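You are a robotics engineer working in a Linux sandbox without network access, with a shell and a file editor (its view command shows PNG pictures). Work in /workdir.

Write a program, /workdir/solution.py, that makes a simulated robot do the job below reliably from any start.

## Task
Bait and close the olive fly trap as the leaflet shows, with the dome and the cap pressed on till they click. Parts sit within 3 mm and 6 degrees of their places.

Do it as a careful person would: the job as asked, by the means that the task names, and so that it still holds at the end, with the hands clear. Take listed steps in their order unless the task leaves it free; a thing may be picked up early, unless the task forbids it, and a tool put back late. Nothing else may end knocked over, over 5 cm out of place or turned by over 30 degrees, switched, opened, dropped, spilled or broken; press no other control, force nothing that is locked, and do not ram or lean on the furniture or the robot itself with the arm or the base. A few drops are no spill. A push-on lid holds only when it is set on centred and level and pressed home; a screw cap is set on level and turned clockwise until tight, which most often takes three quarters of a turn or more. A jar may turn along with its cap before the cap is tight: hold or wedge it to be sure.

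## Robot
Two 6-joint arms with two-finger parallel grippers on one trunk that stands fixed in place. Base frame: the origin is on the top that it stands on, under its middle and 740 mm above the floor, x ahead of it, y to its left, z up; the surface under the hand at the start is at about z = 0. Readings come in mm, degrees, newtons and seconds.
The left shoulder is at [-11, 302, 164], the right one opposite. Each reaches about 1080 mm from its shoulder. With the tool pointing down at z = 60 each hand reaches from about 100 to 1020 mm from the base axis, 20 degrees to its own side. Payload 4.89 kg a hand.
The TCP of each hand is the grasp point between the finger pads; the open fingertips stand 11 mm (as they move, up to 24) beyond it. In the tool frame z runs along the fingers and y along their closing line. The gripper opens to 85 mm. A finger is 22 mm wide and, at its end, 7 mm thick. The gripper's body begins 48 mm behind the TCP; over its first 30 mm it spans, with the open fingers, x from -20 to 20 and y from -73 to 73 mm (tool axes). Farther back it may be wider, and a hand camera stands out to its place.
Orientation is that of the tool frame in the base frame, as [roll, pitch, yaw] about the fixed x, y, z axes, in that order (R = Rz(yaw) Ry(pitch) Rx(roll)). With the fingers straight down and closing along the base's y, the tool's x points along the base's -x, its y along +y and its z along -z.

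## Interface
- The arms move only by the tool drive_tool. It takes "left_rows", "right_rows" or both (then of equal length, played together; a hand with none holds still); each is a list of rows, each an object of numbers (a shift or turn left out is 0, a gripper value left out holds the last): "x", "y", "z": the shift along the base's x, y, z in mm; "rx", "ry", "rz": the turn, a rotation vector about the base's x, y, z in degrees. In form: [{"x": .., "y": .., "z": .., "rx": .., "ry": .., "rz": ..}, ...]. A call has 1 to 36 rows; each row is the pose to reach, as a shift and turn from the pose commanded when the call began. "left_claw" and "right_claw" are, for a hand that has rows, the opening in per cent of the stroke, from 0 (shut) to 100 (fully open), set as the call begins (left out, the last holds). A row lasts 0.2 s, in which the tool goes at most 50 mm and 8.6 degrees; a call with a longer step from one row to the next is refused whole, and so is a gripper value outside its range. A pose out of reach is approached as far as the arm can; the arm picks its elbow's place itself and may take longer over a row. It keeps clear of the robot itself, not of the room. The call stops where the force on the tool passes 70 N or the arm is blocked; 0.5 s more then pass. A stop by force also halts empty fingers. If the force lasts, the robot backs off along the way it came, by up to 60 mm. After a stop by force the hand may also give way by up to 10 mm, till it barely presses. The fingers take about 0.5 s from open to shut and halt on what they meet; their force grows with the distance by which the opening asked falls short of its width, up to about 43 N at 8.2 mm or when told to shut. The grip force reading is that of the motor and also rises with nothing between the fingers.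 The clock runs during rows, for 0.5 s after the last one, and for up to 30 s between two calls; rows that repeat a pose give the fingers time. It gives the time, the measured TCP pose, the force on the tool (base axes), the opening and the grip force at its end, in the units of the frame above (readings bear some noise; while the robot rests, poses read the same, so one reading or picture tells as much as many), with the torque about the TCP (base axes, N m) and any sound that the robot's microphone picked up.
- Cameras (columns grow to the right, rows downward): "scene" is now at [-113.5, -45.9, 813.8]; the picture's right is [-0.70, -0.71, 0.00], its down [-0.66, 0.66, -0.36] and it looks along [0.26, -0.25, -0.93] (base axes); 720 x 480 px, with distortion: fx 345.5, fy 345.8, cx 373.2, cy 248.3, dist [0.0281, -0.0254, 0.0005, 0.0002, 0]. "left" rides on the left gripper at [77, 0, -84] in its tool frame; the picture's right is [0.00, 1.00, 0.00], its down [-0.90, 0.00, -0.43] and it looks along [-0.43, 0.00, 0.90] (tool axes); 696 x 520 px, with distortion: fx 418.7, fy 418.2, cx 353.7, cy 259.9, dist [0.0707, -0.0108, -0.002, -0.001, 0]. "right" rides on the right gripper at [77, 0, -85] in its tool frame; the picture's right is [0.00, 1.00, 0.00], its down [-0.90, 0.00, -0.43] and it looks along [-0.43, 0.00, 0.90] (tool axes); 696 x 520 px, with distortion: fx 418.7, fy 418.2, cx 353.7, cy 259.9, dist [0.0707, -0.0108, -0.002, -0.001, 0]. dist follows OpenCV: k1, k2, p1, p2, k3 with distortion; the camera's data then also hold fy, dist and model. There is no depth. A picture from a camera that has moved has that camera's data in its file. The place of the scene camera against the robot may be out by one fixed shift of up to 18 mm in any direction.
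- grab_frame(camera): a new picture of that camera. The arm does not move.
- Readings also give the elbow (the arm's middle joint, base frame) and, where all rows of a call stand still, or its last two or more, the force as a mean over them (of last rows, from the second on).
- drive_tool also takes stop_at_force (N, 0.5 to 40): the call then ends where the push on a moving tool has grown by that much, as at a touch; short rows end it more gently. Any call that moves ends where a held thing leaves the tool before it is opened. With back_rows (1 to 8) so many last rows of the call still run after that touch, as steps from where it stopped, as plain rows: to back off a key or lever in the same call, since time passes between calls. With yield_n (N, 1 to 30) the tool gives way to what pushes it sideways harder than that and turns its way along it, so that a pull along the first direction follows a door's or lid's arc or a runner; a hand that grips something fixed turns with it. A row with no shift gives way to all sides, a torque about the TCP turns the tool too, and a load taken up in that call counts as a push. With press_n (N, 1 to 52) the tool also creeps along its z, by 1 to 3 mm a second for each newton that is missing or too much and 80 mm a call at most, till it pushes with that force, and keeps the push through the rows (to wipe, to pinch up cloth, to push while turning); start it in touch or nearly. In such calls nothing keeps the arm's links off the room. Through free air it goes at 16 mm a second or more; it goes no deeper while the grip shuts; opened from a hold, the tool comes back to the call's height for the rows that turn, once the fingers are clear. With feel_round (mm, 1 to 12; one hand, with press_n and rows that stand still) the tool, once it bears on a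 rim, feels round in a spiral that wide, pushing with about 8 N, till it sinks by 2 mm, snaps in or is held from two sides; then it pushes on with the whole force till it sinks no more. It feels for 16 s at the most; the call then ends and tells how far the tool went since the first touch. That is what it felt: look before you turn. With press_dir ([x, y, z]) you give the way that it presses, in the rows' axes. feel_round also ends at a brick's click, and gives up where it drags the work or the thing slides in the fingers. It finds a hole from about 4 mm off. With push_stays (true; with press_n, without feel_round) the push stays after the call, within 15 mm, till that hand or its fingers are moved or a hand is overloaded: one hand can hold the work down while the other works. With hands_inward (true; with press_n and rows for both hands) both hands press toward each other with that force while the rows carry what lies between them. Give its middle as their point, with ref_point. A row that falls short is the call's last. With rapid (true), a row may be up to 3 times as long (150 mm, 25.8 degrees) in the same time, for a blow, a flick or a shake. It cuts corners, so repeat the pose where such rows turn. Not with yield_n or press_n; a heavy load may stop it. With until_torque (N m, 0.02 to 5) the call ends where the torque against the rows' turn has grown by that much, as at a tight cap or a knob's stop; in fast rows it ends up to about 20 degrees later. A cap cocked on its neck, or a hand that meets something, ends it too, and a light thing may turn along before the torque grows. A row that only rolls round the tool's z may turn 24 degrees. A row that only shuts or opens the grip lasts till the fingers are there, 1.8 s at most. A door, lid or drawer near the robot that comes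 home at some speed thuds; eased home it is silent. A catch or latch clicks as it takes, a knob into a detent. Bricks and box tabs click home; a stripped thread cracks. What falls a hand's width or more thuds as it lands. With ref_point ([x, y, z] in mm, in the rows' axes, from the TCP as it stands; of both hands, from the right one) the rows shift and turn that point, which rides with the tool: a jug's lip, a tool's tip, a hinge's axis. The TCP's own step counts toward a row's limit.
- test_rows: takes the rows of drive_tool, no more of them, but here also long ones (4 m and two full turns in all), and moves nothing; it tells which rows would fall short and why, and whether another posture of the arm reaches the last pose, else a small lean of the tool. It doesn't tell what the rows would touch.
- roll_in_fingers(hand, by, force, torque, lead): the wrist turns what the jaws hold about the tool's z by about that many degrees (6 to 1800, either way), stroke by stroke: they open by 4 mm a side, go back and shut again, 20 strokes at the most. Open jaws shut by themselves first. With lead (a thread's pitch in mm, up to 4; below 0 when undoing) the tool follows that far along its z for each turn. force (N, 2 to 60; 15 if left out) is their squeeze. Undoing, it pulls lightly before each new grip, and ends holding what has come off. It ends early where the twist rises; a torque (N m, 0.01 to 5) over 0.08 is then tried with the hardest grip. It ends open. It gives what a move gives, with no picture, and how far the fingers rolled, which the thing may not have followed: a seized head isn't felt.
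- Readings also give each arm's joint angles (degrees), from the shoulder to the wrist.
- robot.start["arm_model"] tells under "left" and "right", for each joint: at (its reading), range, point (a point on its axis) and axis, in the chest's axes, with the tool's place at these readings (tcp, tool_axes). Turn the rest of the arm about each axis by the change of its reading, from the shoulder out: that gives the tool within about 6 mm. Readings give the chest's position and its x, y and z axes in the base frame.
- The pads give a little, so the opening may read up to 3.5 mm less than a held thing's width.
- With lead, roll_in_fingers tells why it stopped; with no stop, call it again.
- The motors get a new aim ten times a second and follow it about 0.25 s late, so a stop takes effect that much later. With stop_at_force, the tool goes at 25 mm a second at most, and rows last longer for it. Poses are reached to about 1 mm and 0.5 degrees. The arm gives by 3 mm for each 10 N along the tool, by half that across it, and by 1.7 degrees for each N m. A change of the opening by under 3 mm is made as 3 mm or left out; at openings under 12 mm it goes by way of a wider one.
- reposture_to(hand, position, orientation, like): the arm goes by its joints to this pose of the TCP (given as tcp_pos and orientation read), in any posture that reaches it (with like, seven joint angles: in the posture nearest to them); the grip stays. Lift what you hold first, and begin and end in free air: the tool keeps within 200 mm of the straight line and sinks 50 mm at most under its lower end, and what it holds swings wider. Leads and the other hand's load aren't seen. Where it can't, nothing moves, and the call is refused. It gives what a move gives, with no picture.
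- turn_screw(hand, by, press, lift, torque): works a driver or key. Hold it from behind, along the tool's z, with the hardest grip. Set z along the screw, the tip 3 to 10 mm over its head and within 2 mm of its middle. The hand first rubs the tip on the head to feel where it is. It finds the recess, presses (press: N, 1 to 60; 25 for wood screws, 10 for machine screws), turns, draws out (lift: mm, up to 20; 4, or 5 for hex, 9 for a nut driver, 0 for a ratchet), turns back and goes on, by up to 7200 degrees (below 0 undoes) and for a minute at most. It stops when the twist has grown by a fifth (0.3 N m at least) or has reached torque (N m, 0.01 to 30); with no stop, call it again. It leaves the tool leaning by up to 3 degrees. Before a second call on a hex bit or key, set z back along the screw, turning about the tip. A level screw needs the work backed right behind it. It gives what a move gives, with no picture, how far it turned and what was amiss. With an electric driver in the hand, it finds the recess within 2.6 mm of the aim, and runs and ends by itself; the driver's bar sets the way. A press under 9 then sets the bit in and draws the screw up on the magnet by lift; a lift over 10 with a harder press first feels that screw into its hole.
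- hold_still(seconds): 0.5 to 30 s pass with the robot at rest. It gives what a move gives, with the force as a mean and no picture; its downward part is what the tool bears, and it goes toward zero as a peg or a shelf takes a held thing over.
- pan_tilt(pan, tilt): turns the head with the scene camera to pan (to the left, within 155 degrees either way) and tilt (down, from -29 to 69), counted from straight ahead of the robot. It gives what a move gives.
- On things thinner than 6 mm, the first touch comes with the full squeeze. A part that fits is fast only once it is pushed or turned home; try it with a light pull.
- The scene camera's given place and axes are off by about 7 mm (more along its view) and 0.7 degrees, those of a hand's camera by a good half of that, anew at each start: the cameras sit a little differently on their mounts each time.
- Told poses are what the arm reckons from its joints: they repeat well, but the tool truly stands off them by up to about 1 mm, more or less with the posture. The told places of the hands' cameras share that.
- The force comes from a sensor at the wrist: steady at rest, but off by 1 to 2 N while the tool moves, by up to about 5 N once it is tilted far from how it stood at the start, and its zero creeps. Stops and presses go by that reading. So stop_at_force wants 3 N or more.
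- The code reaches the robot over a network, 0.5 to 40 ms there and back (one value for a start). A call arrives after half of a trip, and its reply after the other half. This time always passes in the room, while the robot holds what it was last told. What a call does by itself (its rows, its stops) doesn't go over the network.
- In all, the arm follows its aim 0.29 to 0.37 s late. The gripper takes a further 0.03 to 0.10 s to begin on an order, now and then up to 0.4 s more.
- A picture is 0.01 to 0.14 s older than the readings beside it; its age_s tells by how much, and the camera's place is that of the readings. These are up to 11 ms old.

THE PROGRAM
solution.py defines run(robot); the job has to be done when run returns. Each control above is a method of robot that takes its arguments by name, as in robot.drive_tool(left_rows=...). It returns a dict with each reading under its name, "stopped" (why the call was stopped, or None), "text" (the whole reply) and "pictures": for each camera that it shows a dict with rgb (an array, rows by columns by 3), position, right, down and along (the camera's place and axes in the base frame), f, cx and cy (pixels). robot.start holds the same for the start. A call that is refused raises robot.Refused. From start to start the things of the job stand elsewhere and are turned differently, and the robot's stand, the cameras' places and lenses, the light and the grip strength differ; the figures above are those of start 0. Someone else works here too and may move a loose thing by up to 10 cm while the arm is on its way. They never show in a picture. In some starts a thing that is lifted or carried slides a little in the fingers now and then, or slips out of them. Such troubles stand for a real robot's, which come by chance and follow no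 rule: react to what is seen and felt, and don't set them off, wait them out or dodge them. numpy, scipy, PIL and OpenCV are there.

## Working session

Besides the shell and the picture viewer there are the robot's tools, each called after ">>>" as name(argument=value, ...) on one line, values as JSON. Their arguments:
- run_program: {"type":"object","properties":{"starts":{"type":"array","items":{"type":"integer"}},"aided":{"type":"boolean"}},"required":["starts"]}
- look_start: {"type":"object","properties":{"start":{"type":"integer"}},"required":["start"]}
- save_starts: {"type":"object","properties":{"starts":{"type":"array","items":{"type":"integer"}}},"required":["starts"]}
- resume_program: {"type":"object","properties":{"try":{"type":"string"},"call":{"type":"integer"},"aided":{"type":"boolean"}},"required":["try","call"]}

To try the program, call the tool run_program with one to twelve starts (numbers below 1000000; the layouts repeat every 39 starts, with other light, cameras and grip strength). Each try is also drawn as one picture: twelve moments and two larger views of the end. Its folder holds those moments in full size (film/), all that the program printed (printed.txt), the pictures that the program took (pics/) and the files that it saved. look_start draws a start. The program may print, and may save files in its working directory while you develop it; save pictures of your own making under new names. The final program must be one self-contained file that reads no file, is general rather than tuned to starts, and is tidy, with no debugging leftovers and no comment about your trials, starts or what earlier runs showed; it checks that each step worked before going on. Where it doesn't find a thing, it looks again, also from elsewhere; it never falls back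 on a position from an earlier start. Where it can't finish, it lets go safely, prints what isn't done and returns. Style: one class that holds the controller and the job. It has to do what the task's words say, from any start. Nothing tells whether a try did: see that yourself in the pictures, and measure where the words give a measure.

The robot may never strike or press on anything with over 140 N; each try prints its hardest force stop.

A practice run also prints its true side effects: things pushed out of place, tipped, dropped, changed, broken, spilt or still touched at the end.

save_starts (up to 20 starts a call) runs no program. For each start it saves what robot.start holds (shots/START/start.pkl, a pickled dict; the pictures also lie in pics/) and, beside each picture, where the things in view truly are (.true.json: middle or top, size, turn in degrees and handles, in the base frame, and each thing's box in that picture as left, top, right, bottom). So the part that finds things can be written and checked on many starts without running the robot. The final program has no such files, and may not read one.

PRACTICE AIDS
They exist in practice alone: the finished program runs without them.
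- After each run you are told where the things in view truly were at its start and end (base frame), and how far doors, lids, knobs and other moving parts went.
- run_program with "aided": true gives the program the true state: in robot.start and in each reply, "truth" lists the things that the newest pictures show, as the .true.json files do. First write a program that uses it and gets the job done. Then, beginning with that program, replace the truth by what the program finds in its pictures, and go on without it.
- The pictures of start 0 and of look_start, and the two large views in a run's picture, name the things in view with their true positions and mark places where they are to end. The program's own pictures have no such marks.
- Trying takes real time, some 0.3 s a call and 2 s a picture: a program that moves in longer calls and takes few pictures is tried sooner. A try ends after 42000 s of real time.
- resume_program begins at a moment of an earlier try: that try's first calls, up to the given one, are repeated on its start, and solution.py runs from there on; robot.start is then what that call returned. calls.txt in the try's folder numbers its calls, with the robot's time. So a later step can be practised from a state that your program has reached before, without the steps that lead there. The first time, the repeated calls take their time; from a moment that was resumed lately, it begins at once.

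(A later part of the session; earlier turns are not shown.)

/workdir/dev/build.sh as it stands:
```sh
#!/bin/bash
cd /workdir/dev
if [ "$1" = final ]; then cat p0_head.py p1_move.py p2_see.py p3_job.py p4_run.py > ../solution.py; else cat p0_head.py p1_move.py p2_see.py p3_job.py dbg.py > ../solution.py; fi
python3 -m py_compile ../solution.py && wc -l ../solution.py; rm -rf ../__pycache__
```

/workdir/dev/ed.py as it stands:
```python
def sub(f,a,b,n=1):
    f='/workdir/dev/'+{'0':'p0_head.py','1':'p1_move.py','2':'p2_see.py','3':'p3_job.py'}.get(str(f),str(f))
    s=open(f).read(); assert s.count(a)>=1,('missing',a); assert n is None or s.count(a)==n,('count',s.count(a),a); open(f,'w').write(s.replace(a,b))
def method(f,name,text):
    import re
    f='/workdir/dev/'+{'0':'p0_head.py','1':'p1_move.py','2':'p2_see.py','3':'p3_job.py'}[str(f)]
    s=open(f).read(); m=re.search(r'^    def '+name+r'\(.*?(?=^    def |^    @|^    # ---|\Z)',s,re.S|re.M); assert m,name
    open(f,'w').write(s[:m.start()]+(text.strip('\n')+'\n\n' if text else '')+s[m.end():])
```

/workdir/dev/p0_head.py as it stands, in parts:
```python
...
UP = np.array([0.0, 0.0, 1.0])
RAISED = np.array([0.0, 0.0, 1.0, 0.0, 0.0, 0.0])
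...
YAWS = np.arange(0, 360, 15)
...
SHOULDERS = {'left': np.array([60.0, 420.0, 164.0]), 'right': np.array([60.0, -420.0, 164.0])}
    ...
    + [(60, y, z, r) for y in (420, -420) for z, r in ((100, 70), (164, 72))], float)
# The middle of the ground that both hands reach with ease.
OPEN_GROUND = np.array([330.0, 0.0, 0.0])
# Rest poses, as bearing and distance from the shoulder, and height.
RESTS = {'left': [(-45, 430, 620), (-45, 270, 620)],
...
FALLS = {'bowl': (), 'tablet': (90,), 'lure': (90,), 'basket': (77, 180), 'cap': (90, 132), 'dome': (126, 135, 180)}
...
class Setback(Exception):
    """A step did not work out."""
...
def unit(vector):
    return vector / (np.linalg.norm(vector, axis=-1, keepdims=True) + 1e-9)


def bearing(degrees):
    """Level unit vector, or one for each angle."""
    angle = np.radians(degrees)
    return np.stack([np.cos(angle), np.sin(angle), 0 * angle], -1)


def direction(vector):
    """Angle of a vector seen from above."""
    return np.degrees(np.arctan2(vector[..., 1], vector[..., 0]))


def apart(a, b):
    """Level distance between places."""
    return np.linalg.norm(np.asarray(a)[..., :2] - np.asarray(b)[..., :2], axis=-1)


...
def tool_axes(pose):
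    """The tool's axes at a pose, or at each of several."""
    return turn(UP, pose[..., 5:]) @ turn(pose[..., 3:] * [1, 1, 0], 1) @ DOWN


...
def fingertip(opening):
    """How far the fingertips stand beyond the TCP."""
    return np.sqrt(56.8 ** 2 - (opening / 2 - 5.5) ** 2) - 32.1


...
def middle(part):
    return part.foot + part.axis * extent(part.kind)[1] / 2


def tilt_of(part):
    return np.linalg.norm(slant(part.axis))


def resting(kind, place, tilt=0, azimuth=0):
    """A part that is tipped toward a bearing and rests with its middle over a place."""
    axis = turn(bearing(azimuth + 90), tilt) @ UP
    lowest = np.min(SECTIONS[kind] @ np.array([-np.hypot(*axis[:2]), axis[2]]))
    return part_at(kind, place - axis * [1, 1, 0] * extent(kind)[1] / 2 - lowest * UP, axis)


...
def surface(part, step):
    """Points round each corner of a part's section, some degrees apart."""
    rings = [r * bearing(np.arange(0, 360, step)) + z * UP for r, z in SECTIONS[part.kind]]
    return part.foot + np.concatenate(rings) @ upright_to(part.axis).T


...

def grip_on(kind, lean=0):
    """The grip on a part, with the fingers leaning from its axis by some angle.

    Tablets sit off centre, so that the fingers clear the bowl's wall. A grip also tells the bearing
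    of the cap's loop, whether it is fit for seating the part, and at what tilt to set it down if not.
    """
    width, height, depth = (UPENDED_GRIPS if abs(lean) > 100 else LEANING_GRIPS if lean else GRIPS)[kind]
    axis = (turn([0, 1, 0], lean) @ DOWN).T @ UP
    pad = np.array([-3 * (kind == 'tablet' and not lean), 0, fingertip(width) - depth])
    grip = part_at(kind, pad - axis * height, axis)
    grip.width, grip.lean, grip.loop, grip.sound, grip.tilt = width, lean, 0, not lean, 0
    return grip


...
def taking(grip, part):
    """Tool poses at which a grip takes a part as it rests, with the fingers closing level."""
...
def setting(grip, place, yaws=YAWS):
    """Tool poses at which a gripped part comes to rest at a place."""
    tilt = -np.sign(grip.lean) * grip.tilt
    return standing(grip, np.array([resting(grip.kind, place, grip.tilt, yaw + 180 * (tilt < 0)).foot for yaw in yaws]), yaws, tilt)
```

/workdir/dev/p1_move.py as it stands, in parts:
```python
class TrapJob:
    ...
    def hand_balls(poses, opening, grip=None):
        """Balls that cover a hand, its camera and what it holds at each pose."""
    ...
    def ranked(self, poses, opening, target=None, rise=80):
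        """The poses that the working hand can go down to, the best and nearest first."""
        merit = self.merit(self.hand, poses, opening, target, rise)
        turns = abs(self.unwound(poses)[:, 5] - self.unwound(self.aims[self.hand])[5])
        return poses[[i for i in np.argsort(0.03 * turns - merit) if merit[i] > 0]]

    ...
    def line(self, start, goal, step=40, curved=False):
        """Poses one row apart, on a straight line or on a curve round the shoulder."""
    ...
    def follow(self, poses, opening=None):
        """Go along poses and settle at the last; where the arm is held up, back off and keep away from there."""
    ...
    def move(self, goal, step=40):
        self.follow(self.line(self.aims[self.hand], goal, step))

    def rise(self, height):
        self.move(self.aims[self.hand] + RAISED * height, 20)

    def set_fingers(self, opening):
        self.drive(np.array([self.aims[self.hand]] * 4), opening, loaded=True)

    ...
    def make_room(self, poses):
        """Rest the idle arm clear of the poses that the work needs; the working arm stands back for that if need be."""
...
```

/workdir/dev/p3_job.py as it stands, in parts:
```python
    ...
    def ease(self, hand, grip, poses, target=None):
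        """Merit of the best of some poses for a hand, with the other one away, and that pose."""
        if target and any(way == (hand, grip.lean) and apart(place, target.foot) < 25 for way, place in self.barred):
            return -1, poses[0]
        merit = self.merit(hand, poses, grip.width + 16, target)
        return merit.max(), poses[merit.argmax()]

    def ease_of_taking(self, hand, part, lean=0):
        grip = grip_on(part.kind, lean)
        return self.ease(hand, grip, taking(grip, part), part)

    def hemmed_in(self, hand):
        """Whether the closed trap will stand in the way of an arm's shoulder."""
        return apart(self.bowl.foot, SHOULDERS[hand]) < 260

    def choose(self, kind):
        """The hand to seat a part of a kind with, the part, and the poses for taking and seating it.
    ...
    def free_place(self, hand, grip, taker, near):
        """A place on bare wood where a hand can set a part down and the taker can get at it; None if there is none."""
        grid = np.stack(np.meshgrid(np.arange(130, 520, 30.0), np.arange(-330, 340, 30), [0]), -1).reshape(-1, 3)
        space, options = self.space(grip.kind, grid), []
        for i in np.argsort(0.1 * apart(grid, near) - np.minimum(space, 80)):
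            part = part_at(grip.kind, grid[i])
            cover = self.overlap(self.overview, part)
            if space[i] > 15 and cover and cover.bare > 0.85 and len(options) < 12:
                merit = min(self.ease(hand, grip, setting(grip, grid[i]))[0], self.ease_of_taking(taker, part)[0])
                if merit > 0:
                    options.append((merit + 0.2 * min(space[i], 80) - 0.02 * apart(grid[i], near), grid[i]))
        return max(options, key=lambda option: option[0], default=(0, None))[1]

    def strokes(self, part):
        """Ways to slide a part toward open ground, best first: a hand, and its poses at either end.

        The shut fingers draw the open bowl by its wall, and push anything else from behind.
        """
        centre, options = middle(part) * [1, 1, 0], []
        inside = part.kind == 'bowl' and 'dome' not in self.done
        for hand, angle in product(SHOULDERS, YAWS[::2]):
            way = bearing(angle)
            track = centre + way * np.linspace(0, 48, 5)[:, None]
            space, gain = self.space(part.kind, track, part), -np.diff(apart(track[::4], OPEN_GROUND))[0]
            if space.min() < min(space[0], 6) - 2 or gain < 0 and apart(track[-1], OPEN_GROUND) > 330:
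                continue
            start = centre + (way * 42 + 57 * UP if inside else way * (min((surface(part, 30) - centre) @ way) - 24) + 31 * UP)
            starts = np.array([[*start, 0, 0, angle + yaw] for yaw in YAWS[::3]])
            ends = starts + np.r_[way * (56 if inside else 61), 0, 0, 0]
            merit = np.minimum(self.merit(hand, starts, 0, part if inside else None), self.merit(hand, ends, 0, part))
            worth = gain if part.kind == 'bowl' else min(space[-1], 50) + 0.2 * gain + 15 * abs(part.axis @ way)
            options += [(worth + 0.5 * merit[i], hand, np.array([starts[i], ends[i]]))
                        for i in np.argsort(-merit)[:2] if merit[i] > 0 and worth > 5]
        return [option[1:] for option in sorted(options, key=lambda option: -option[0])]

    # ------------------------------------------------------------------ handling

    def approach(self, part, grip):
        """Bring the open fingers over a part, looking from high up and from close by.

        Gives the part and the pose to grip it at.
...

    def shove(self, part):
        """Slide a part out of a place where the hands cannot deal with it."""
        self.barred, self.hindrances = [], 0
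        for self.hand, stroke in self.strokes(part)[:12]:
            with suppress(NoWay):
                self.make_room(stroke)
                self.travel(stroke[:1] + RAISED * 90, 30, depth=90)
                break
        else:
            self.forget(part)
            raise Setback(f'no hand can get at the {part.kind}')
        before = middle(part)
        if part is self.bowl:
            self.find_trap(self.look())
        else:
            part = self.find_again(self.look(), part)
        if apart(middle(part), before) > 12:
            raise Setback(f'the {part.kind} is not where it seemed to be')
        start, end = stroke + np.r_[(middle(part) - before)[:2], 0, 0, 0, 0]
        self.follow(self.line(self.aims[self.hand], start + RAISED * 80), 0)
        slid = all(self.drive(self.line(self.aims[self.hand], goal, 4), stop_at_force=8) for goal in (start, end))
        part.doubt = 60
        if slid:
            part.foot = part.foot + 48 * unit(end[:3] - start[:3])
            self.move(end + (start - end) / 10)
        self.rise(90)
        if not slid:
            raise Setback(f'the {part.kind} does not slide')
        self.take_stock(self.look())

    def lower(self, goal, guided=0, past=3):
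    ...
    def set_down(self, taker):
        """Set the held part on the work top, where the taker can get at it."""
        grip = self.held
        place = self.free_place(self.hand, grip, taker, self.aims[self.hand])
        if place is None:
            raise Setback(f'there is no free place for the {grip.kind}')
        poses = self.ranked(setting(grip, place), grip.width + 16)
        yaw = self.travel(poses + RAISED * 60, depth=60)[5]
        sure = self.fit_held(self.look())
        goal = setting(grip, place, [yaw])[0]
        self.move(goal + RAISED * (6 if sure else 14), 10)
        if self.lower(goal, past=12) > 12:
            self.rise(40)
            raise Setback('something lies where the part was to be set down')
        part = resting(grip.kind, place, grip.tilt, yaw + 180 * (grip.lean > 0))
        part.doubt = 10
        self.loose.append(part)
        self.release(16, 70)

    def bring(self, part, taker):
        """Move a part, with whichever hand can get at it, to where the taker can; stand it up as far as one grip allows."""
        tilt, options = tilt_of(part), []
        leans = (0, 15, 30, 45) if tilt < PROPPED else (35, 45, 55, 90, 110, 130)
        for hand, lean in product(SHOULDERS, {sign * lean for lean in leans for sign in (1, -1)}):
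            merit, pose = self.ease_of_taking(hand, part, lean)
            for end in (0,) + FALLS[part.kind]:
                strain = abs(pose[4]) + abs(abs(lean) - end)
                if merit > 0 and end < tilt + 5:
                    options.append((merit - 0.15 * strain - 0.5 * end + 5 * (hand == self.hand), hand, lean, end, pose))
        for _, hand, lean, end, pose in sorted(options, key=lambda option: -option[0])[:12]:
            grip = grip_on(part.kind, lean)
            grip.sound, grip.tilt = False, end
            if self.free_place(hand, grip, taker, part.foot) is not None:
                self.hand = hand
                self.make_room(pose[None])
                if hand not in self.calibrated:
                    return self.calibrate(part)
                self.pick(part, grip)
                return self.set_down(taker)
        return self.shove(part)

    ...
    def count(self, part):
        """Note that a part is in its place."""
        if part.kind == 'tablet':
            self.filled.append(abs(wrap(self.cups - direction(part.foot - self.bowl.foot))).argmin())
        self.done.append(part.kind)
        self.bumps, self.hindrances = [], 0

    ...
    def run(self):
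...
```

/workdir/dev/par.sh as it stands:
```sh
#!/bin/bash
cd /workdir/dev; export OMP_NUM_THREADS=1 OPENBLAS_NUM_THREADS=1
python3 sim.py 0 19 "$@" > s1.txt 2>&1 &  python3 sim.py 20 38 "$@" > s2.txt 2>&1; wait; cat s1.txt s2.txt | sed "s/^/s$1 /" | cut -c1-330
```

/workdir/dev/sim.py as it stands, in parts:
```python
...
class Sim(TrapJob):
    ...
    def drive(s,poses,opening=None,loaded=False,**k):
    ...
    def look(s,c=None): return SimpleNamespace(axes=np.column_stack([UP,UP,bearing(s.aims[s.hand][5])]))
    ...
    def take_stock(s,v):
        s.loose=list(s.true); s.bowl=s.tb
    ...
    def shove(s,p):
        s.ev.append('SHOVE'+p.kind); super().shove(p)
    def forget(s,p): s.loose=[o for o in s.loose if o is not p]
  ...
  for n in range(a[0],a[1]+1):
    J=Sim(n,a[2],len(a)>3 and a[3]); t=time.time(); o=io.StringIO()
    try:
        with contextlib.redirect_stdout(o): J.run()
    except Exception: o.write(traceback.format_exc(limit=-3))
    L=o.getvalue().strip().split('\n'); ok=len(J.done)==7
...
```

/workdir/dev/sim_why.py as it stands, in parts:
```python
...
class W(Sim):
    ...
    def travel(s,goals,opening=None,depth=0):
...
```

```bash
cd /workdir/dev; export OMP_NUM_THREADS=1 OPENBLAS_NUM_THREADS=1; cat > tab.py <<'E'
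from sim import *
J=Sim(5,0,0); J.leaflet=J.tl; J.bowl=None; J.loose=[]
for kind in FALLS:
  for tilt in FALLS[kind]:
    o=[]
    for lean in (35,45,55,90,110,130):
        g=grip_on(kind,lean); P=np.concatenate([taking(grip_on(kind,s*lean),resting(kind,np.array([330,-100,0.]),tilt,az)) for az in (0,) for s in (1,-1)])
        def low(P): 
            b=J.hand_balls(P,g.width+16); return (b[...,2]-b[...,3]).min(1)
        l=low(P).max()
        if l>0:
            e=[]
            for end in (0,)+FALLS[kind]:
                g.tilt=end
                if end<tilt+5: e.append(f"{end}:{low(setting(g,np.array([330,0,0.]),YAWS[:1])).max():.0f}")
            o.append(f"lean{lean}({l:.0f},tip{abs(P[low(P).argmax(),4]):.0f})->[{' '.join(e)}]")
    print(kind,tilt,' '.join(o))
E
python3 tab.py
```

```text
tablet 90 lean35(3,tip55)->[0:7 90:-8] lean45(5,tip45)->[0:6 90:5] lean55(6,tip35)->[0:5 90:6] lean90(10,tip0)->[0:-30 90:10] lean110(8,tip20)->[0:-104 90:8] lean130(5,tip40)->[0:-168 90:5]
lure 90 lean35(3,tip55)->[0:20 90:-8] lean45(5,tip45)->[0:19 90:5] lean55(6,tip35)->[0:17 90:6] lean90(10,tip0)->[0:-18 90:10] lean110(8,tip20)->[0:-91 90:8] lean130(5,tip40)->[0:-156 90:5]
basket 77 lean35(14,tip42)->[0:28 77:14] lean45(15,tip32)->[0:27 77:15] lean55(16,tip22)->[0:26 77:16] lean90(17,tip13)->[0:-8 77:17] lean110(10,tip33)->[0:-99 77:10] lean130(8,tip53)->[0:-162 77:8]
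basket 180 lean110(14,tip68)->[0:-99 77:10 180:-34] lean130(16,tip48)->[0:-162 77:8 180:15]
cap 90 lean35(14,tip55)->[0:11 90:-0] lean45(15,tip45)->[0:10 90:15] lean55(15,tip35)->[0:10 90:15] lean90(17,tip0)->[0:-20 90:17] lean110(16,tip20)->[0:-88 90:16] lean130(15,tip40)->[0:-148 90:15]
cap 132 lean55(8,tip77)->[0:10 90:15 132:-50] lean90(15,tip42)->[0:-20 90:17 132:15] lean110(16,tip22)->[0:-88 90:16 132:16] lean130(17,tip2)->[0:-148 90:15 132:17]
dome 126 lean45(3,tip81)->[0:78 126:-57] lean55(18,tip71)->[0:77 126:-34] lean90(21,tip36)->[0:43 126:21] lean110(23,tip16)->[0:-28 126:23] lean130(25,tip4)->[0:-90 126:25]
dome 135 lean55(0,tip80)->[0:77 126:-34 135:-60] lean90(15,tip45)->[0:43 126:21 135:15] lean110(18,tip25)->[0:-28 126:23 135:18] lean130(20,tip5)->[0:-90 126:25 135:20]
dome 180 lean110(2,tip68)->[0:-28 126:23 135:18 180:-48] lean130(4,tip48)->[0:-90 126:25 135:20 180:0]
```

```bash
cd /workdir/dev; export OMP_NUM_THREADS=1 OPENBLAS_NUM_THREADS=1; cat > e16.py <<'E'
from ed import *
method(3,'strokes','''
    def strokes(self, part):
        """Ways to slide a part toward open ground, best first: a hand, and its poses at either end.

        The shut fingers draw the open bowl by its wall, and push anything else from behind.
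        """
        centre, options = middle(part) * [1, 1, 0], []
        inside = part.kind == 'bowl' and 'dome' not in self.done
        leans = [(0, 0)] + [(30, 0), (-30, 0), (0, 30), (0, -30)] * (not inside)
        for hand, angle in product(SHOULDERS, YAWS[::2]):
            way = bearing(angle)
            track = centre + way * np.linspace(0, SLIDE, 5)[:, None]
            space, far = self.space(part.kind, track, part), apart(track, OPEN_GROUND)
            gain = far[0] - far[-1]
            worth = gain if part.kind == 'bowl' else min(space[-1], 50) + 0.2 * gain + 15 * abs(part.axis @ way)
            if worth < 5 or space.min() < min(space[0], 6) - 2 or far[-1] > max(far[0], 330):
                continue
            ahead, slack, height = (42, 8, 33) if inside else (min((surface(part, 30) - centre) @ way) - 24, 13, 9)
            starts = np.array([[*centre + way * ahead + height * UP, *lean, angle + yaw]
                               for lean in leans for yaw in YAWS[::6]])
            starts[:, :3] -= fingertip(0) * tool_axes(starts)[..., 2]
            ends = starts + np.r_[way * (SLIDE + slack), 0, 0, 0]
            merit = np.minimum(self.merit(hand, starts, 0, part if inside else None), self.merit(hand, ends, 0, part))
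            options += [(worth + 0.5 * merit[i] - 8 * starts[i, 3:5].any(), hand, np.array([starts[i], ends[i]]))
                        for i in np.argsort(-merit)[:3] if merit[i] > 0]
        return [option[1:] for option in sorted(options, key=lambda option: -option[0])]
''')
sub(3,"part.foot + 48 * unit","part.foot + SLIDE * unit")
sub(0,"# The middle of the ground that both hands reach with ease.\nOPEN_GROUND = np.array([330.0, 0.0, 0.0])\n","# The middle of the ground that both hands reach with ease, and how far a part is slid at a time.\nOPEN_GROUND, SLIDE = np.array([330.0, 0.0, 0.0]), 45\n")
sub(3,"""                strain = abs(pose[4]) + abs(abs(lean) - end)
                if merit > 0 and end < tilt + 5:
                    options.append((merit - 0.15 * strain - 0.5 * end + 5 * (hand == self.hand), hand, lean, end, pose))
        for _, hand, lean, end, pose in sorted(options, key=lambda option: -option[0])[:12]:
            grip = grip_on(part.kind, lean)
            grip.sound, grip.tilt = False, end
""","""                grip = grip_on(part.kind, lean)
                grip.sound, grip.tilt = False, end
                balls = self.hand_balls(setting(grip, OPEN_GROUND, [0]), grip.width + 16)[0]
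                if merit > 0 and end < tilt + 5 and min(balls[:, 2] - balls[:, 3]) > 0:
                    strain = abs(pose[4]) + abs(abs(lean) - end)
                    options.append((merit - 0.15 * strain - 0.5 * end + 5 * (hand == self.hand), hand, grip, pose))
        for _, hand, grip, pose in sorted(options, key=lambda option: -option[0])[:8]:
""")
sub('sim.py',"s.ev.append('SHOVE'+p.kind); super().shove(p)","s.ev.append('SHOVE'+p.kind); assert s.ev.count('SHOVE'+p.kind)<5,'shoves'; super().shove(p)")
E
python3 e16.py; timeout 280 python3 sim.py 5 5 5 1 & timeout 280 python3 sim.py 10 10 4 1; wait
```

```text
10 OK  [tablet 90 [  84. -311.]] Rt Rt SHOVEtablet Lt-45>0 Lt Rd Rb Rl Rc rows 923 m5  2s []
5 OK  [cap 132 [ 441. -342.]] Rt Rt Rt Rd Rb Ll Lc-90>90 Lc-45>0 Lc rows 941 m4  3s []
```

```bash
cd /workdir/dev; for s in 4 5 6 7 8 9; do timeout 200 ./par.sh $s 1 | grep "BAD\|SHOVE\|YAW\|m-[4-9]\|m-[1-9][0-9]"; done
```

```text
s4 10 OK  [tablet 90 [  84. -311.]] Rt Rt SHOVEtablet Lt-45>0 Lt Rd Rb Rl Rc rows 923 m5  2s []
s4 24 OK  [dome 126 [ 574. -453.]] Lt Lt SHOVEbowl Lt Rd90>0 Ld Lb Ll Lc rows 1200 m2  3s ['no hand reaches the place of the tablet.']
s6 16 OK  [tablet 90 [249. -66.]] Rt Lt SHOVEbowl Lt55>0 Lt Ld Lb Ll Lc rows 1003 m2  3s ['no hand reaches the place of the tablet.']
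s6 17 BAD [basket 180 [361. 531.]] Rt Rt Rt Rd SHOVEbasket SHOVEbasket SHOVEbasket SHOVEbasket SHOVEbasket rows 646 m20  2s ['Traceback (most recent call last):', '  File "sol", line 1394, in fetch', '  File "sol", line 1388, in bring', '  File "/workdir/dev/sim.py", line 58, in shove', "    s.ev.append('SHOVE'+p.kind); assert s
s6 25 OK  [tablet 90 [  28. -108.]] Rt Lt SHOVEtablet Lt55>0 Lt Ld Lb Rl Rc rows 1086 m1  3s []
s6 30 BAD [dome 135 [ 294. -400.]] Rt Rt Lt SHOVEdome Ld130>126 Ld130>126 Ld130>126 Ld130>126 Ld130>126 Ld130>126 Ld130>126 Ld130>126 Ld130>126 Ld130>126 Ld130>126 Ld130>126 Ld130>126 Ld130>126 Ld130>126 Ld130>126 Ld130>126 Ld130>126 Ld130>126 Ld130>126 Ld130>126 Ld130>126 Ld130>126 Ld130>126 Ld130>126 Ld130>126 Ld130>126 Ld130>
s7 0 BAD [tablet 90 [ 138. -355.]] Rt Lt SHOVEtablet SHOVEtablet SHOVEtablet SHOVEtablet SHOVEtablet rows 359 m18  2s ['no hand can get at the tablet.', 'Traceback (most recent call last):', '  File "sol", line 1394, in fetch', '  File "sol", line 1388, in bring', '  File "/workdir/dev/sim.py", line 58, in shove', "    s.ev.appe
s7 9 OK  [basket 180 [ 17. -98.]] Rt Rt Lt Ld SHOVEbasket Rb130>77 Lb45>0 Lb Ll Rc rows 1040 m4  3s []
s7 15 OK  [basket 180 [  27. -139.]] Rt Rt Lt Ld SHOVEbasket SHOVEbasket SHOVEbasket SHOVEbasket Rb-110>77 Rb90>77 Rb55>0 Rb Rl Rc rows 1362 m0  5s []
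s7 19 OK  [basket 180 [ 136. -133.]] Rt Rt Rt-30>0 Lt Rd SHOVEbasket Lb-130>77 Lb-45>0 Lb Ll Lc rows 1044 m1  5s []
Still running in the background as job /tmp/bash_jobs.1000/0563d6063532 (pid 7649).
```

```bash
cd /workdir/dev; export OMP_NUM_THREADS=1 OPENBLAS_NUM_THREADS=1; cat > why2.py <<'E'
from sim import *
class W(Sim):
    k=0
    def bring(s,p,taker):
        s.k+=1
        print('bring',p.kind,middle(p),round(tilt_of(p)),round(direction(p.axis)),taker,'bowl',s.bowl.foot[:2],[(o.kind[0],o.foot[:2]) for o in s.loose if o is not p],{(h[0],l):round(s.ease_of_taking(h,p,l)[0]) for h in SHOULDERS for l in (35,-35,45,-45,55,-55,90,-90,110,-110,130,-130) if s.ease_of_taking(h,p,l)[0]>-15},s.ev[-1:],file=sys.stderr)
        assert s.k<int(sys.argv[4]); return super().bring(p,taker)
    def free_place(s,h,g,*a):
        r=super().free_place(h,g,*a); print('   free',h,g.lean,g.tilt,r,file=sys.stderr); return r
J=W(*map(int,sys.argv[1:4]))
with contextlib.suppress(AssertionError): J.run()
E
python3 why2.py 30 6 1 5; python3 why2.py 0 7 1 4; cat /tmp/bash_jobs.1000/0563d6063532/stdout | tail -n +11 | cut -c1-250
```

```text
Setback: no hand can get at the tablet.
Setback: no hand can get at the tablet.
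Setback: no hand can get at the tablet.bring dome [ 271. -425.   48.] 135 -131 left bowl [ 356. -160.] [('b', array([ 225., -247.])), ('l', array([  85., -258.])), ('c', array([ 408., -453.]))] {('l', 130): -9, ('l', -130): -9} ['Lt']
bring dome [ 271. -380.   48.] 135 -131 left bowl [ 356. -160.] [('b', array([ 225., -247.])), ('l', array([  85., -258.])), ('c', array([ 408., -453.]))] {('l', 130): 32, ('l', -130): 29} ['SHOVEdome']
   free left 130 126 [220.   0.   0.]
   free left 130 126 [ 340. -330.    0.]
bring dome [ 340. -330.   49.] 126 -135 left bowl [ 356. -160.] [('b', array([ 225., -247.])), ('l', array([  85., -258.])), ('c', array([ 408., -453.]))] {('l', 90): -2, ('l', -90): -2, ('l', 110): 35, ('l', -110): 33, ('l', 130): 35, ('l', -130): 33, ('r', 130): 35, ('r', -130): 33} ['Ld130>126']
   free left 130 126 [220.   0.   0.]
   free left 130 126 [ 340. -330.    0.]
bring dome [ 340. -330.   49.] 126 -135 left bowl [ 356. -160.] [('b', array([ 225., -247.])), ('l', array([  85., -258.])), ('c', array([ 408., -453.]))] {('l', 90): -2, ('l', -90): -2, ('l', 110): 35, ('l', -110): 33, ('l', 130): 35, ('l', -130): 33, ('r', 130): 35, ('r', -130): 33} ['Ld130>126']
   free left 130 126 [220.   0.   0.]
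   free left 130 126 [ 340. -330.    0.]
bring dome [ 340. -330.   49.] 126 -135 left bowl [ 356. -160.] [('b', array([ 225., -247.])), ('l', array([  85., -258.])), ('c', array([ 408., -453.]))] {('l', 90): -2, ('l', -90): -2, ('l', 110): 35, ('l', -110): 33, ('l', 130): 35, ('l', -130): 33, ('r', 130): 35, ('r', -130): 33} ['Ld130>126']
bring tablet [ 149. -354.   10.] 90 8 left bowl [277. -48.] [('b', array([182.,  41.])), ('l', array([ 409., -154.])), ('d', array([ 278., -382.])), ('c', array([ 320., -224.]))] {('l', -45): -13, ('l', -55): -3, ('l', 110): -12, ('l', -110): -6, ('l', 130): -4, ('r', -45): -13, ('r', 130): -8} ['Lt']
bring tablet [ 149. -354.   10.] 90 8 left bowl [277. -48.] [('b', array([182.,  41.])), ('l', array([ 409., -154.])), ('d', array([ 278., -382.])), ('c', array([ 320., -224.]))] {('l', -45): -13, ('l', -55): -3, ('l', 110): -12, ('l', -110): -6, ('l', 130): -4, ('r', -45): -13, ('r', 130): -8} ['SHOVEtablet']
bring tablet [ 149. -354.   10.] 90 8 left bowl [277. -48.] [('b', array([182.,  41.])), ('l', array([ 409., -154.])), ('d', array([ 278., -382.])), ('c', array([ 320., -224.]))] {('l', -45): -13, ('l', -55): -3, ('l', 110): -12, ('l', -110): -6, ('l', 130): -4, ('r', -45): -13, ('r', 130): -8} ['SHOVEtablet']
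bring tablet [ 149. -354.   10.] 90 8 left bowl [277. -48.] [('b', array([182.,  41.])), ('l', array([ 409., -154.])), ('d', array([ 278., -382.])), ('c', array([ 320., -224.]))] {('l', -45): -13, ('l', -55): -3, ('l', 110): -12, ('l', -110): -6, ('l', 130): -4, ('r', -45): -13, ('r', 130): -8} ['SHOVEtablet']
```

```bash
cd /workdir/dev; export OMP_NUM_THREADS=1 OPENBLAS_NUM_THREADS=1; cat /tmp/bash_jobs.1000/0563d6063532/stdout | tail -n +11 | cut -c1-250;  kill -- -$(cat /tmp/bash_jobs.1000/0563d6063532/pid); cat > e17.py <<'E'
from ed import *
sub(3,"""    def hemmed_in(self, hand):""",'''    def ease_of_setting(self, hand, grip, place):
        """Merit of each pose for setting a part down; one that is left lying has to allow the next grip."""
        grips = [grip]
        if grip.tilt:
            grips.append(grip_on(grip.kind, np.sign(grip.lean) * (90 if grip.tilt > 100 else 45), grip.tilt))
        return np.min([self.merit(hand, setting(each, place), each.width + 16) for each in grips], 0)

    def hemmed_in(self, hand):''')
sub(0,"def grip_on(kind, lean=0):","def grip_on(kind, lean=0, tilt=0):")
sub(0,"width, lean, 0, not lean, 0","width, lean, 0, not lean, tilt")
sub(3,"""                grip = grip_on(part.kind, lean)
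                grip.sound, grip.tilt = False, end
""","""                grip = grip_on(part.kind, lean, end)
                grip.sound = False
""")
sub(3,"min(self.ease(hand, grip, setting(grip, grid[i]))[0], self.ease_of_taking(taker, part)[0])","min(self.ease_of_setting(hand, grip, grid[i]).max(), self.ease_of_taking(taker, part)[0])")
sub(3,"""        poses = self.ranked(setting(grip, place), grip.width + 16)
""","""        merit = self.ease_of_setting(self.hand, grip, place)
        poses = self.ranked(setting(grip, place)[merit > 0.3 * merit.max()], grip.width + 16)
""")
E
python3 e17.py; time python3 sim.py 30 30 6 1 | cut -c1-300; time ./par.sh 0 | cut -c1-100
```

```text
30 OK  [dome 135 [ 294. -400.]] Rt Rt Lt SHOVEdome Ld130>126 Rd90>0 Rd Rb Ll Rc rows 1075 m0  7s []
s0 1 OK  Rt Rt Lt Lc15>0 Ld Lb Ll Lc rows 797 m10  3s []
s0 2 OK  Rt Rt Rt Rd Rb Rl Rc15>0 Lc rows 735 m6  3s []
s0 13 OK  Rt Rt Lt Rc0>0 Ld Lb Ll Lc rows 903 m5  4s []
s0 19 OK  Rt Rt Rt-30>0 Lt Rd Rb Rl Rc rows 812 m1  4s []
s0 20 OK  Lt Lt Lt Ld15>0 Lc15>0 Ld Lb Ll Lc rows 852 m7  5s []
s0 24 OK  Lt Lt Lt Rd0>0 Ld Lb Ll Lc rows 1052 m4  4s []
s0 25 OK  Rt Lt Rt0>0 Lt Rl0>0 Ld Lb Ll Lc rows 1030 m2  5s []
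s0 27 OK  Lt Lt Lt Rb0>0 Rc15>0 Ld Lb Ll Lc rows 958 m3  5s []
s0 32 OK  Rt Rt Lt Rc0>0 Ld Lb Ll Lc rows 865 m6  6s []
s0 38 OK  Rt Lt Lt Ll-15>0 Rc15>0 Ld Lb Ll Lc rows 1026 m6  3s []
s0 
real	0m7.224s
user	0m6.898s
sys	0m0.223s

real	0m54.821s
user	1m13.267s
sys	0m0.210s
```

```bash
pkill -f sim.py; cd /workdir/dev; sed -i 's/J=Sim(n,a\[2\],len(a)>3 and a\[3\]); t=time.time(); o=io.StringIO()/J=Sim(n,a[2],len(a)>3 and a[3]); t=time.time(); o=io.StringIO(); __import__("signal").signal(14,lambda *x:1\/0); __import__("signal").alarm(60)/; s/limit=-3/limit=-9/' sim.py; (for s in 7 8 9 10 11 12; do ./par.sh $s 1 | grep "BAD\|SHOVE\|YAW\|m-[4-9]\|m-[1-9][0-9]"; done > simlog.txt 2>&1 &) ; ./build.sh; grep -n "#29\|#200\|#19[0-9]" ../runs/025_start30/dbg.txt | head -20 | cut -c1-150; sed -n 195,204p ../runs/025_start30/calls.txt
```

```text
1591 ../solution.py
299:LOOK 42 left #190 bowl[357,-160,22] tablet[314,-148,15] tablet[389,-129,15] basket[225,-247,19] lure[85,-258,22] dome[281,-362,48] cap[408,-453,29
302:  #191 t233.6 l n3 [279.9, -362.9, 130.3] [179.9, 0.0, -15.2] F [0.7, -0.5, 0.1] o 60.5 0.0  
303:  #192 t235.6 l n7 [280.6, -362.2, 107.5] [179.9, 0.0, -15.2] F [0.3, 0.1, 0.0] o 60.5 0.0  
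304:  #193 t237.3 l n4 [280.6, -362.2, 107.9] [179.9, 0.0, -15.2] F [0.5, 0.6, 0.5] o 43.5 51.1  
305:  #194 t238.5 l n3 [280.5, -362.0, 123.1] [179.9, 0.0, -15.2] F [0.5, -0.5, -1.2] o 43.5 51.4  
306:ADVANCE left dome #194
307:SEAT left #194
308:  #196 t240.4 l n6 [395.4, -266.7, 195.8] [-179.8, 0.0, -15.2] F [0.5, -0.6, -1.1] o 43.5 51.1  
309:  #197 t241.6 l n3 [481.1, -195.7, 194.6] [-179.9, 0.1, -15.7] F [0.3, -0.7, 0.0] o 64.8 0.1  
313:STAND_BACK left #197
314:  #199 t243.6 l n7 [480.6, -196.1, 300.1] [-179.9, -0.1, -15.2] F [0.3, 0.3, 0.0] o 64.8 0.0  
315:LOOK 43 left #200 bowl[356,-160,22] tablet[314,-147,15] tablet[367,-203,15] tablet[389,-129,15] basket[225,-247,19] lure[85,-258,22] dome[390,-249
704:LOOK 79 left #290 bowl[356,-160,22] tablet[314,-147,15] tablet[367,-203,15] tablet[389,-129,15] basket[225,-247,19] lure[85,-258,22] dome[390,-249
706:LOOK 80 scene #292 bowl[356,-160,22] tablet[314,-147,15] tablet[367,-203,15] tablet[389,-129,15] basket[225,-247,19] lure[85,-258,22] dome[390,-24
708:ADVANCE left dome #292
709:LOOK 81 scene #294 bowl[356,-160,22] tablet[314,-147,15] tablet[367,-203,15] tablet[389,-129,15] basket[225,-247,19] lure[85,-258,22] dome[390,-24
711:MAKE_ROOM left  #294
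712:PICK left dome dome #294
713:  #296 t370.2 l n6 [380.7, -239.9, 220.8] [-179.8, 0.0, -14.8] F [-0.1, 0.0, -0.5] o 60.8 0.0  
714:LOOK 82 left #297 bowl[356,-160,22] tablet[314,-147,15] tablet[367,-203,15] tablet[389,-129,15] basket[225,-247,19] lure[85,-258,22] dome[390,-249
195 238.5 s test_rows
196 240.4 s drive_tool
197 241.6 s drive_tool
198 241.6 s test_rows
199 243.6 s drive_tool
200 243.6 s grab_frame
201 245.6 s pan_tilt
202 245.6 s grab_frame
203 247.7 s pan_tilt
204 247.7 s grab_frame
```

>>> resume_program(try="runs/025_start17", call=29, aided=true)

```text
start 17: the program ran to its end; ended at 409 s after 337 calls; force stops 0; side effects: none; picture: runs/027_start17/film.png
truly, at the start (base frame, mm): fly trap bowl middle [193.0, 193.0, 22.0], turned -169.0 degrees; bait tablet middle [265.0, 381.0, 11.0], turned 33.0 degrees; bait tablet middle [351.0, 308.0, 11.0], turned -99.0 degrees; bait tablet middle [393.0, 376.0, 11.0], turned 157.0 degrees; lure basket middle [292.0, 482.0, 19.0], turned 163.0 degrees; clear trap dome middle [291.0, -50.0, 48.0], turned 178.0 degrees; hanger cap middle [375.0, 240.0, 29.0], turned 29.0 degrees; leaflet middle [606.0, 254.0, 133.0], turned -78.0 degrees; taped carton of refills middle [630.0, -210.0, 55.0], turned -95.0 degrees; coil of garden wire middle [630.0, 600.0, 10.0], turned -90.0 degrees
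truly, at the end (base frame, mm): fly trap bowl middle [142.0, 211.0, 22.0], turned -171.0 degrees; bait tablet middle [184.0, 195.0, 15.0], turned 163.0 degrees; bait tablet middle [107.0, 184.0, 15.0], turned 30.0 degrees; bait tablet middle [136.0, 255.0, 15.0], turned -89.0 degrees; clear trap dome middle [142.0, 211.0, 82.0], turned -172.0 degrees; hanger cap middle [142.0, 211.0, 147.0], turned 9.0 degrees; taped carton of refills middle [630.0, -210.0, 55.0], turned -95.0 degrees
Setback: no hand reaches the place of the tablet.
Setback: no hand reaches the place of the tablet.
Setback: the trap is not to be seen where it was.
Setback: no hand reaches the place of the tablet.
Setback: no hand reaches the place of the tablet.
The trap is baited and closed.
calls 337 pics 67 real 405 fmax 38
```

```bash
cd /workdir/dev; cat simlog.txt | cut -c1-420; pgrep -af sim.py; grep -n "SHOVE" -A22 ../runs/027_start17/dbg.txt | cut -c1-210 | head -70
```

```text
s7 0 BAD [tablet 90 [ 138. -355.]] Rt Lt SHOVEtablet SHOVEtablet SHOVEtablet SHOVEtablet SHOVEtablet rows 359 m18  2s ['no hand can get at the tablet.', 'Traceback (most recent call last):', '  File "/workdir/dev/sim.py", line 70, in <module>', '    with contextlib.redirect_stdout(o): J.run()', '                                 
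s7 9 OK  [basket 180 [ 17. -98.]] Rt Rt Lt Ld SHOVEbasket Rb130>77 Rb55>0 Rb Rl Rc rows 962 m4  3s []
s7 15 OK  [basket 180 [  27. -139.]] Rt Rt Lt Ld SHOVEbasket SHOVEbasket SHOVEbasket SHOVEbasket Rb-110>77 Rb-35>0 Rb Rl Rc rows 1279 m11  5s []
s7 19 OK  [basket 180 [ 136. -133.]] Rt Rt Rt-30>0 Lt Rd SHOVEbasket Lb-130>77 Lb-45>0 Lb Ll Lc rows 1044 m1  5s []
s8 22 BAD [dome 135 [ 440. -178.]] Rt Rt Lt Ld90>0 rows 552 m3  60s ['there is no clear way for the arm.', 'Traceback (most recent call last):', '  File "sol", line 1363, in set_down', '  File "sol", line 503, in travel', '  File "sol", line 494, in go', '  File "sol", line 426, in routes', '  File "sol", line 353, in room', '  
s9 19 OK  [basket 180 [ 135. -154.]] Rt Rt Rt-30>0 Lt Rd SHOVEbasket SHOVEbasket Rb-130>77 Rb-35>0 Rb Rl Rc rows 1137 m1  5s []
s9 20 OK  [lure 90 [ 304. -160.]] Lt Lt Lt Rd0>0 Ll-55>0 Lc15>0 Ld Lb Ll Lc rows 1053 m-4 ('rise', 'left', array([ 132., -149.,   48.,   -0.,   15.,   30.])) 6s []
s10 16 OK  [dome 126 [ 412. -130.]] Rt SHOVEbowl Lt SHOVEbowl Lt Ld130>126 Ld90>0 Rd Rb Rl Rc rows 1293 m1  5s ['no hand reaches the place of the tablet.']
s10 20 BAD [basket 180 [ 374. -128.]] Lt Lt Lt Ld15>0 SHOVEbasket SHOVEbasket SHOVEbasket SHOVEbasket SHOVEbasket rows 799 m7  4s ['Traceback (most recent call last):', '  File "/workdir/dev/sim.py", line 70, in <module>', '    with contextlib.redirect_stdout(o): J.run()', '                                        ~~~~~^^', '  Fi
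s10 24 OK  [lure 90 [ 303. -273.]] SHOVEbowl Lt Lt SHOVEbowl Lt Rd0>0 Rl-55>0 Ld Lb Ll Lc rows 1208 m7  6s ['there is no clear way for the arm.', 'no hand reaches the place of the tablet.']
s10 27 BAD [basket 180 [ 49. -76.]] Lt Lt Lt SHOVEbasket SHOVEbasket SHOVEbasket SHOVEbasket SHOVEbasket rows 713 m5  3s ['Traceback (most recent call last):', '  File "/workdir/dev/sim.py", line 70, in <module>', '    with contextlib.redirect_stdout(o): J.run()', '                                        ~~~~~^^', '  File "sol",
s11 19 OK  [tablet 90 [ 151. -377.]] Rt Rt SHOVEtablet SHOVEtablet Lt-45>0 Lt Rd Rb Rl Rc rows 995 m1  4s []
s12 8 OK  [basket 180 [ 224. -317.]] Rt Rt Rt Rd SHOVEbasket Lb-130>77 Lb-55>0 Lb Ll Rc rows 1015 m5  7s ['there is no clear way for the arm.']
s12 10 BAD [basket 180 [   3. -129.]] Rt Rt Lt Rd SHOVEbasket SHOVEbasket SHOVEbasket SHOVEbasket SHOVEbasket rows 790 m2  3s ['Traceback (most recent call last):', '  File "/workdir/dev/sim.py", line 70, in <module>', '    with contextlib.redirect_stdout(o): J.run()', '                                        ~~~~~^^', '  File "
s12 13 OK  [tablet 90 [360. -44.]] Lt Lt SHOVEbowl Lt55>0 Lt Rc0>0 Ld Lb Ll Lc rows 1169 m0  4s ['no hand reaches the place of the tablet.']
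s12 21 OK  [tablet 90 [ 198. -408.]] Rt Rt SHOVEtablet Lt55>0 Lt Rd Rb Ll Lc rows 931 m1  4s []
37:SHOVE right bowl #28
38-MAKE_ROOM right  #28
39-  #30 t67.6 r n15 [136.3, 204.2, 147.4] [180.0, -0.1, -149.8] F [0.0, -0.3, 0.1] o 30.4 0.1  
40-LOOK 10 right #31 bowl[116,251,22] tablet[265,381,11] tablet[351,308,11] tablet[393,376,11] basket[292,482,19] lure[190,315,22] dome[291,-50,48] cap[375,240,29]
41-   fit bowl [115.5 241.8   0. ] d [0.1 1.3 0. ] tilt [0. 0.] sup 0.33 n132
42-   fit bowl [115.3 253.2   0. ] d [-1.1  0.2  0. ] tilt [0. 0.] sup 0.49 n190
43- !! shove the trap is not to be seen where it was
44- !! advance the trap is not to be seen where it was
45-STAND_BACK right #31
46-  #33 t70.1 r n8 [136.2, 204.2, 300.1] [180.0, -0.1, -149.8] F [0.1, 0.7, -0.4] o 30.4 0.0  
47-LOOK 11 right #34 bowl[116,251,22] tablet[265,381,11] tablet[351,308,11] tablet[393,376,11] basket[292,482,19] lure[190,315,22] dome[291,-50,48] cap[375,240,29]
48-   stock bowl(118,252)~16 lure(194,318)~15 tablet(359,311)~17 dome(296,-46)~18 tablet(402,382)~19 cap(378,241)~33 tablet(261,371)~39 basket(286,468)~52
49-LOOK 12 scene #36 bowl[116,251,22] tablet[351,308,11] tablet[393,376,11] basket[292,482,19] lure[190,315,22] dome[291,-50,48] cap[375,240,29]
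50-   stock bowl(118,252)~16 lure(194,318)~16 tablet(359,311)~18 dome(296,-46)~19 tablet(402,382)~20 cap(378,241)~34 tablet(261,371)~40 basket(286,468)~53
51-ADVANCE right tablet #36
52-LOOK 13 scene #38 bowl[116,251,22] tablet[351,308,11] tablet[393,376,11] basket[292,482,19] lure[190,315,22] dome[291,-50,48] cap[375,240,29]
53-   stock bowl(118,252)~16 lure(194,318)~17 tablet(359,311)~19 dome(296,-46)~20 tablet(402,382)~21 cap(378,241)~35 tablet(261,371)~41 basket(286,468)~54
54- !! advance no hand reaches the place of the tablet
55-STAND_BACK right #38
56-  #40 t75.5 r n5 [136.2, 204.3, 300.0] [180.0, -0.1, -149.8] F [-0.1, 0.4, -0.4] o 30.4 0.1  
57-LOOK 14 right #41 bowl[116,251,22] tablet[351,308,11] tablet[393,376,11] basket[292,482,19] lure[190,315,22] dome[291,-50,48] cap[375,240,29]
58-   stock bowl(118,252)~16 lure(194,318)~16 tablet(359,311)~17 tablet(403,382)~19 dome(296,-46)~21 cap(378,241)~36 tablet(261,371)~42 basket(286,468)~55
59-LOOK 15 scene #43 bowl[116,251,22] tablet[351,308,11] tablet[393,376,11] basket[292,482,19] lure[190,315,22] dome[291,-50,48] cap[375,240,29]
--
74:SHOVE right bowl #52
75-MAKE_ROOM right  #52
76-  #54 t86.7 r n8 [138.6, 215.7, 147.2] [-179.9, 0.3, -149.8] F [-0.1, 0.2, 0.6] o 30.4 0.0  
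77-LOOK 20 right #55 bowl[116,251,22] tablet[351,308,11] tablet[393,376,11] basket[292,482,19] lure[190,315,22] dome[291,-50,48] cap[375,240,29]
78-   fit bowl [117.7 251.4   0. ] d [ 0.1 -0.9  0. ] tilt [0. 0.] sup 0.44 n175
79-   fit bowl [115.2 252.4   0. ] d [-1.  -0.1  0. ] tilt [0. 0.] sup 0.42 n166
80-   fit cup [109.6 294.7   4. ] d [-0.5 -0.   0. ] tilt [0. 0.] sup 0.53 n63
81-   fit cup [ 83.4 223.6   4. ] d [-0.7  0.5  0. ] tilt [0. 0.] sup 0.68 n67
82-   fit cup [158.6 235.8   4. ] d [-0.5 -0.5  0. ] tilt [0. 0.] sup 0.62 n77
83-  #56 t88.2 r n3 [138.8, 214.6, 138.1] [-179.9, 0.3, -149.8] F [-0.1, 0.4, 0.4] o 0.0 33.1  
84-  #57 t92.9 r n20 [139.1, 214.7, 61.0] [179.9, -0.1, -150.2] F [-0.3, 0.3, 0.8] o 0.0 32.7  
85-  #58 t93.8 r n1 [139.1, 214.7, 57.0] [179.9, -0.1, -150.2] F [-0.6, 0.3, 0.6] o 0.0 33.2  
86-  #59 t97.2 r n14 [165.2, 169.2, 57.5] [179.9, -0.1, -150.2] F [-0.5, 0.3, 0.1] o 0.0 33.2  
87-  #60 t98.5 r n3 [162.6, 173.7, 57.2] [179.9, -0.1, -150.2] F [0.2, 0.4, 0.0] o 0.0 33.2  
88-  #61 t100.6 r n7 [162.5, 173.8, 147.2] [179.9, -0.1, -150.2] F [-0.2, 0.5, -0.3] o 0.0 33.2  
89-LOOK 21 right #62 bowl[143,210,22] tablet[265,381,11] tablet[351,308,11] tablet[393,376,11] basket[292,482,19] lure[190,315,22] dome[291,-50,48] cap[375,240,29]
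90-   stock bowl(142,211)~14 lure(193,318)~18 tablet(359,310)~20 tablet(402,382)~22 dome(296,-46)~27 cap(378,241)~42 tablet(261,371)~48 basket(286,468)~61
91-ADVANCE right tablet #62
92-LOOK 22 scene #64 bowl[143,210,22] tablet[265,381,11] tablet[351,308,11] tablet[393,376,11] basket[292,482,19] lure[190,315,22] dome[291,-50,48] cap[375,240,29]
93-   stock bowl(142,211)~14 lure(193,318)~19 tablet(359,310)~21 tablet(402,382)~23 dome(296,-46)~28 tablet(261,372)~39 cap(378,241)~43 basket(285,466)~56
94-MAKE_ROOM right  #64
95-CALIBRATE right tablet #64
96-  #66 t105.0 r n6 [142.3, 210.3, 182.9] [-179.8, 0.3, -149.7] F [-0.1, 0.0, 0.2] o 85.3 0.1  
```

```bash
cd /workdir/dev; export OMP_NUM_THREADS=1 OPENBLAS_NUM_THREADS=1; cat > e18.py <<'E'
from ed import *
method(3,'shove','''
    def shove(self, part):
        """Slide a part out of a place where the hands cannot deal with it."""
        self.barred, self.hindrances = [], 0
        for self.hand, stroke in self.strokes(part)[:12]:
            with suppress(NoWay):
                self.make_room(stroke)
                self.travel(stroke[:1] + RAISED * 100, 60, depth=100)
                break
        else:
            self.forget(part)
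            raise Setback(f'no hand can get at the {part.kind}')
        before, part.doubt = middle(part), 60
        self.take_stock(self.look())
        part = min(self.loose + [self.bowl], key=lambda other: apart(middle(other), before))
        if apart(middle(part), before) > 15:
            raise Setback('the part to be slid is not where it seemed to be')
        start, end = stroke + np.r_[(middle(part) - before)[:2], 0, 0, 0, 0]
        self.follow(self.line(self.aims[self.hand], start + RAISED * 75), 0)
        slid = all(self.drive(self.line(self.aims[self.hand], goal, 4), stop_at_force=8) for goal in (start, end))
        if slid:
            part.foot = part.foot + SLIDE * unit(end[:3] - start[:3])
            self.move(end + (start - end) / 10)
        part.doubt = 60
        self.rise(100)
        self.set_fingers(60)
        self.take_stock(self.look())
        if not slid:
            raise Setback(f'the {part.kind} does not slide')
''')
sub(3,"(35, 45, 55, 90, 110, 130)","(35, 45, 55, 90, 110, 130, 165)")
sub(3,"np.sign(grip.lean) * (90 if grip.tilt > 100 else 45)","np.sign(grip.lean) * (grip.tilt - 45)")
E
python3 e18.py; (timeout 100 python3 sim.py 20 20 10 1; timeout 100 python3 sim.py 27 27 10 1; timeout 100 python3 sim.py 10 10 12 1; timeout 100 python3 sim.py 17 17 6 1;  timeout 100 python3 sim.py 15 15 7 1) | cut -c1-250 & timeout 150 python3 sim_why.py 22:8:1; wait
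```

```text
20 BAD [basket 180 [ 374. -128.]] Lt Lt Lt Ld15>0 Rb-165>180 Rb-165>180 Rb-165>180 Rb-165>180 Rb-165>180 Rb-165>180 Rb-165>180 Rb-165>180 Rb-165>180 Rb-165>180 Rb-165>180 Rb-165>180 Rb-165>180 Rb-165>180 Rb-165>180 Rb-165>180 Rb-165>180 Rb-165>180 Rb
27 OK  [basket 180 [ 49. -76.]] Lt Lt Lt SHOVEbasket SHOVEbasket Rb-165>180 Rc0>0 Rb-130>77 Rb-35>0 Ld Lb Ll Lc rows 1293 m4  5s []
10 OK  [basket 180 [   3. -129.]] Rt Rt Lt Rd Rb-165>180 Rb-130>77 Rb-55>0 Rb Rl Rc rows 1005 m1  3s []
17 OK  [basket 180 [361. 531.]] Rt Rt Rt Rd SHOVEbasket SHOVEbasket Rb165>180 Rb130>77 Rb35>0 Rb Rl Rc rows 1015 m0  4s []
15 OK  [basket 180 [  27. -139.]] Rt Rt Lt Ld Rb-165>180 Rb-130>77 Rb-35>0 Rb Rl Rc rows 1030 m1  3s []== 22:8:1
 NOWAY in ['set_down', 'bring', 'fetch'] ['[dome 135 [ 440. -178.]]', 'Rt', 'Rt', 'Lt', 'Ld90>0'] left from [ 411. -243.   48.   -0.  -45.   66.] idle [-317. -684.  450.    0.    0. -162.] goals 3 swing (-168, 168) bowl [197. -28.] start: gap=14
   goal [ 445. -296.  145.   -0.   90.  165.]  | line reach=-86 | curve reach=-86 | route False
   goal [ 446. -292.  145.   -0.   90.  150.]  | line reach=-68 | curve reach=-68 | route False
 NOWAY in ['set_down', 'advance', 'run'] ['[dome 135 [ 440. -178.]]', 'Rt', 'Rt', 'Lt', 'Ld90>0'] left from [ 411. -243.  300.    0.    0.   60.] idle [-317. -684.  450.    0.    0. -162.] goals 3 swing (-168, 168) bowl [197. -28.] start: 
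   goal [ 445. -296.  145.   -0.   90.  165.]  | line reach=-143 | curve reach=-143 | route False
   goal [ 446. -292.  145.   -0.   90.  150.]  | line reach=-132 | curve reach=-132 | route False
```

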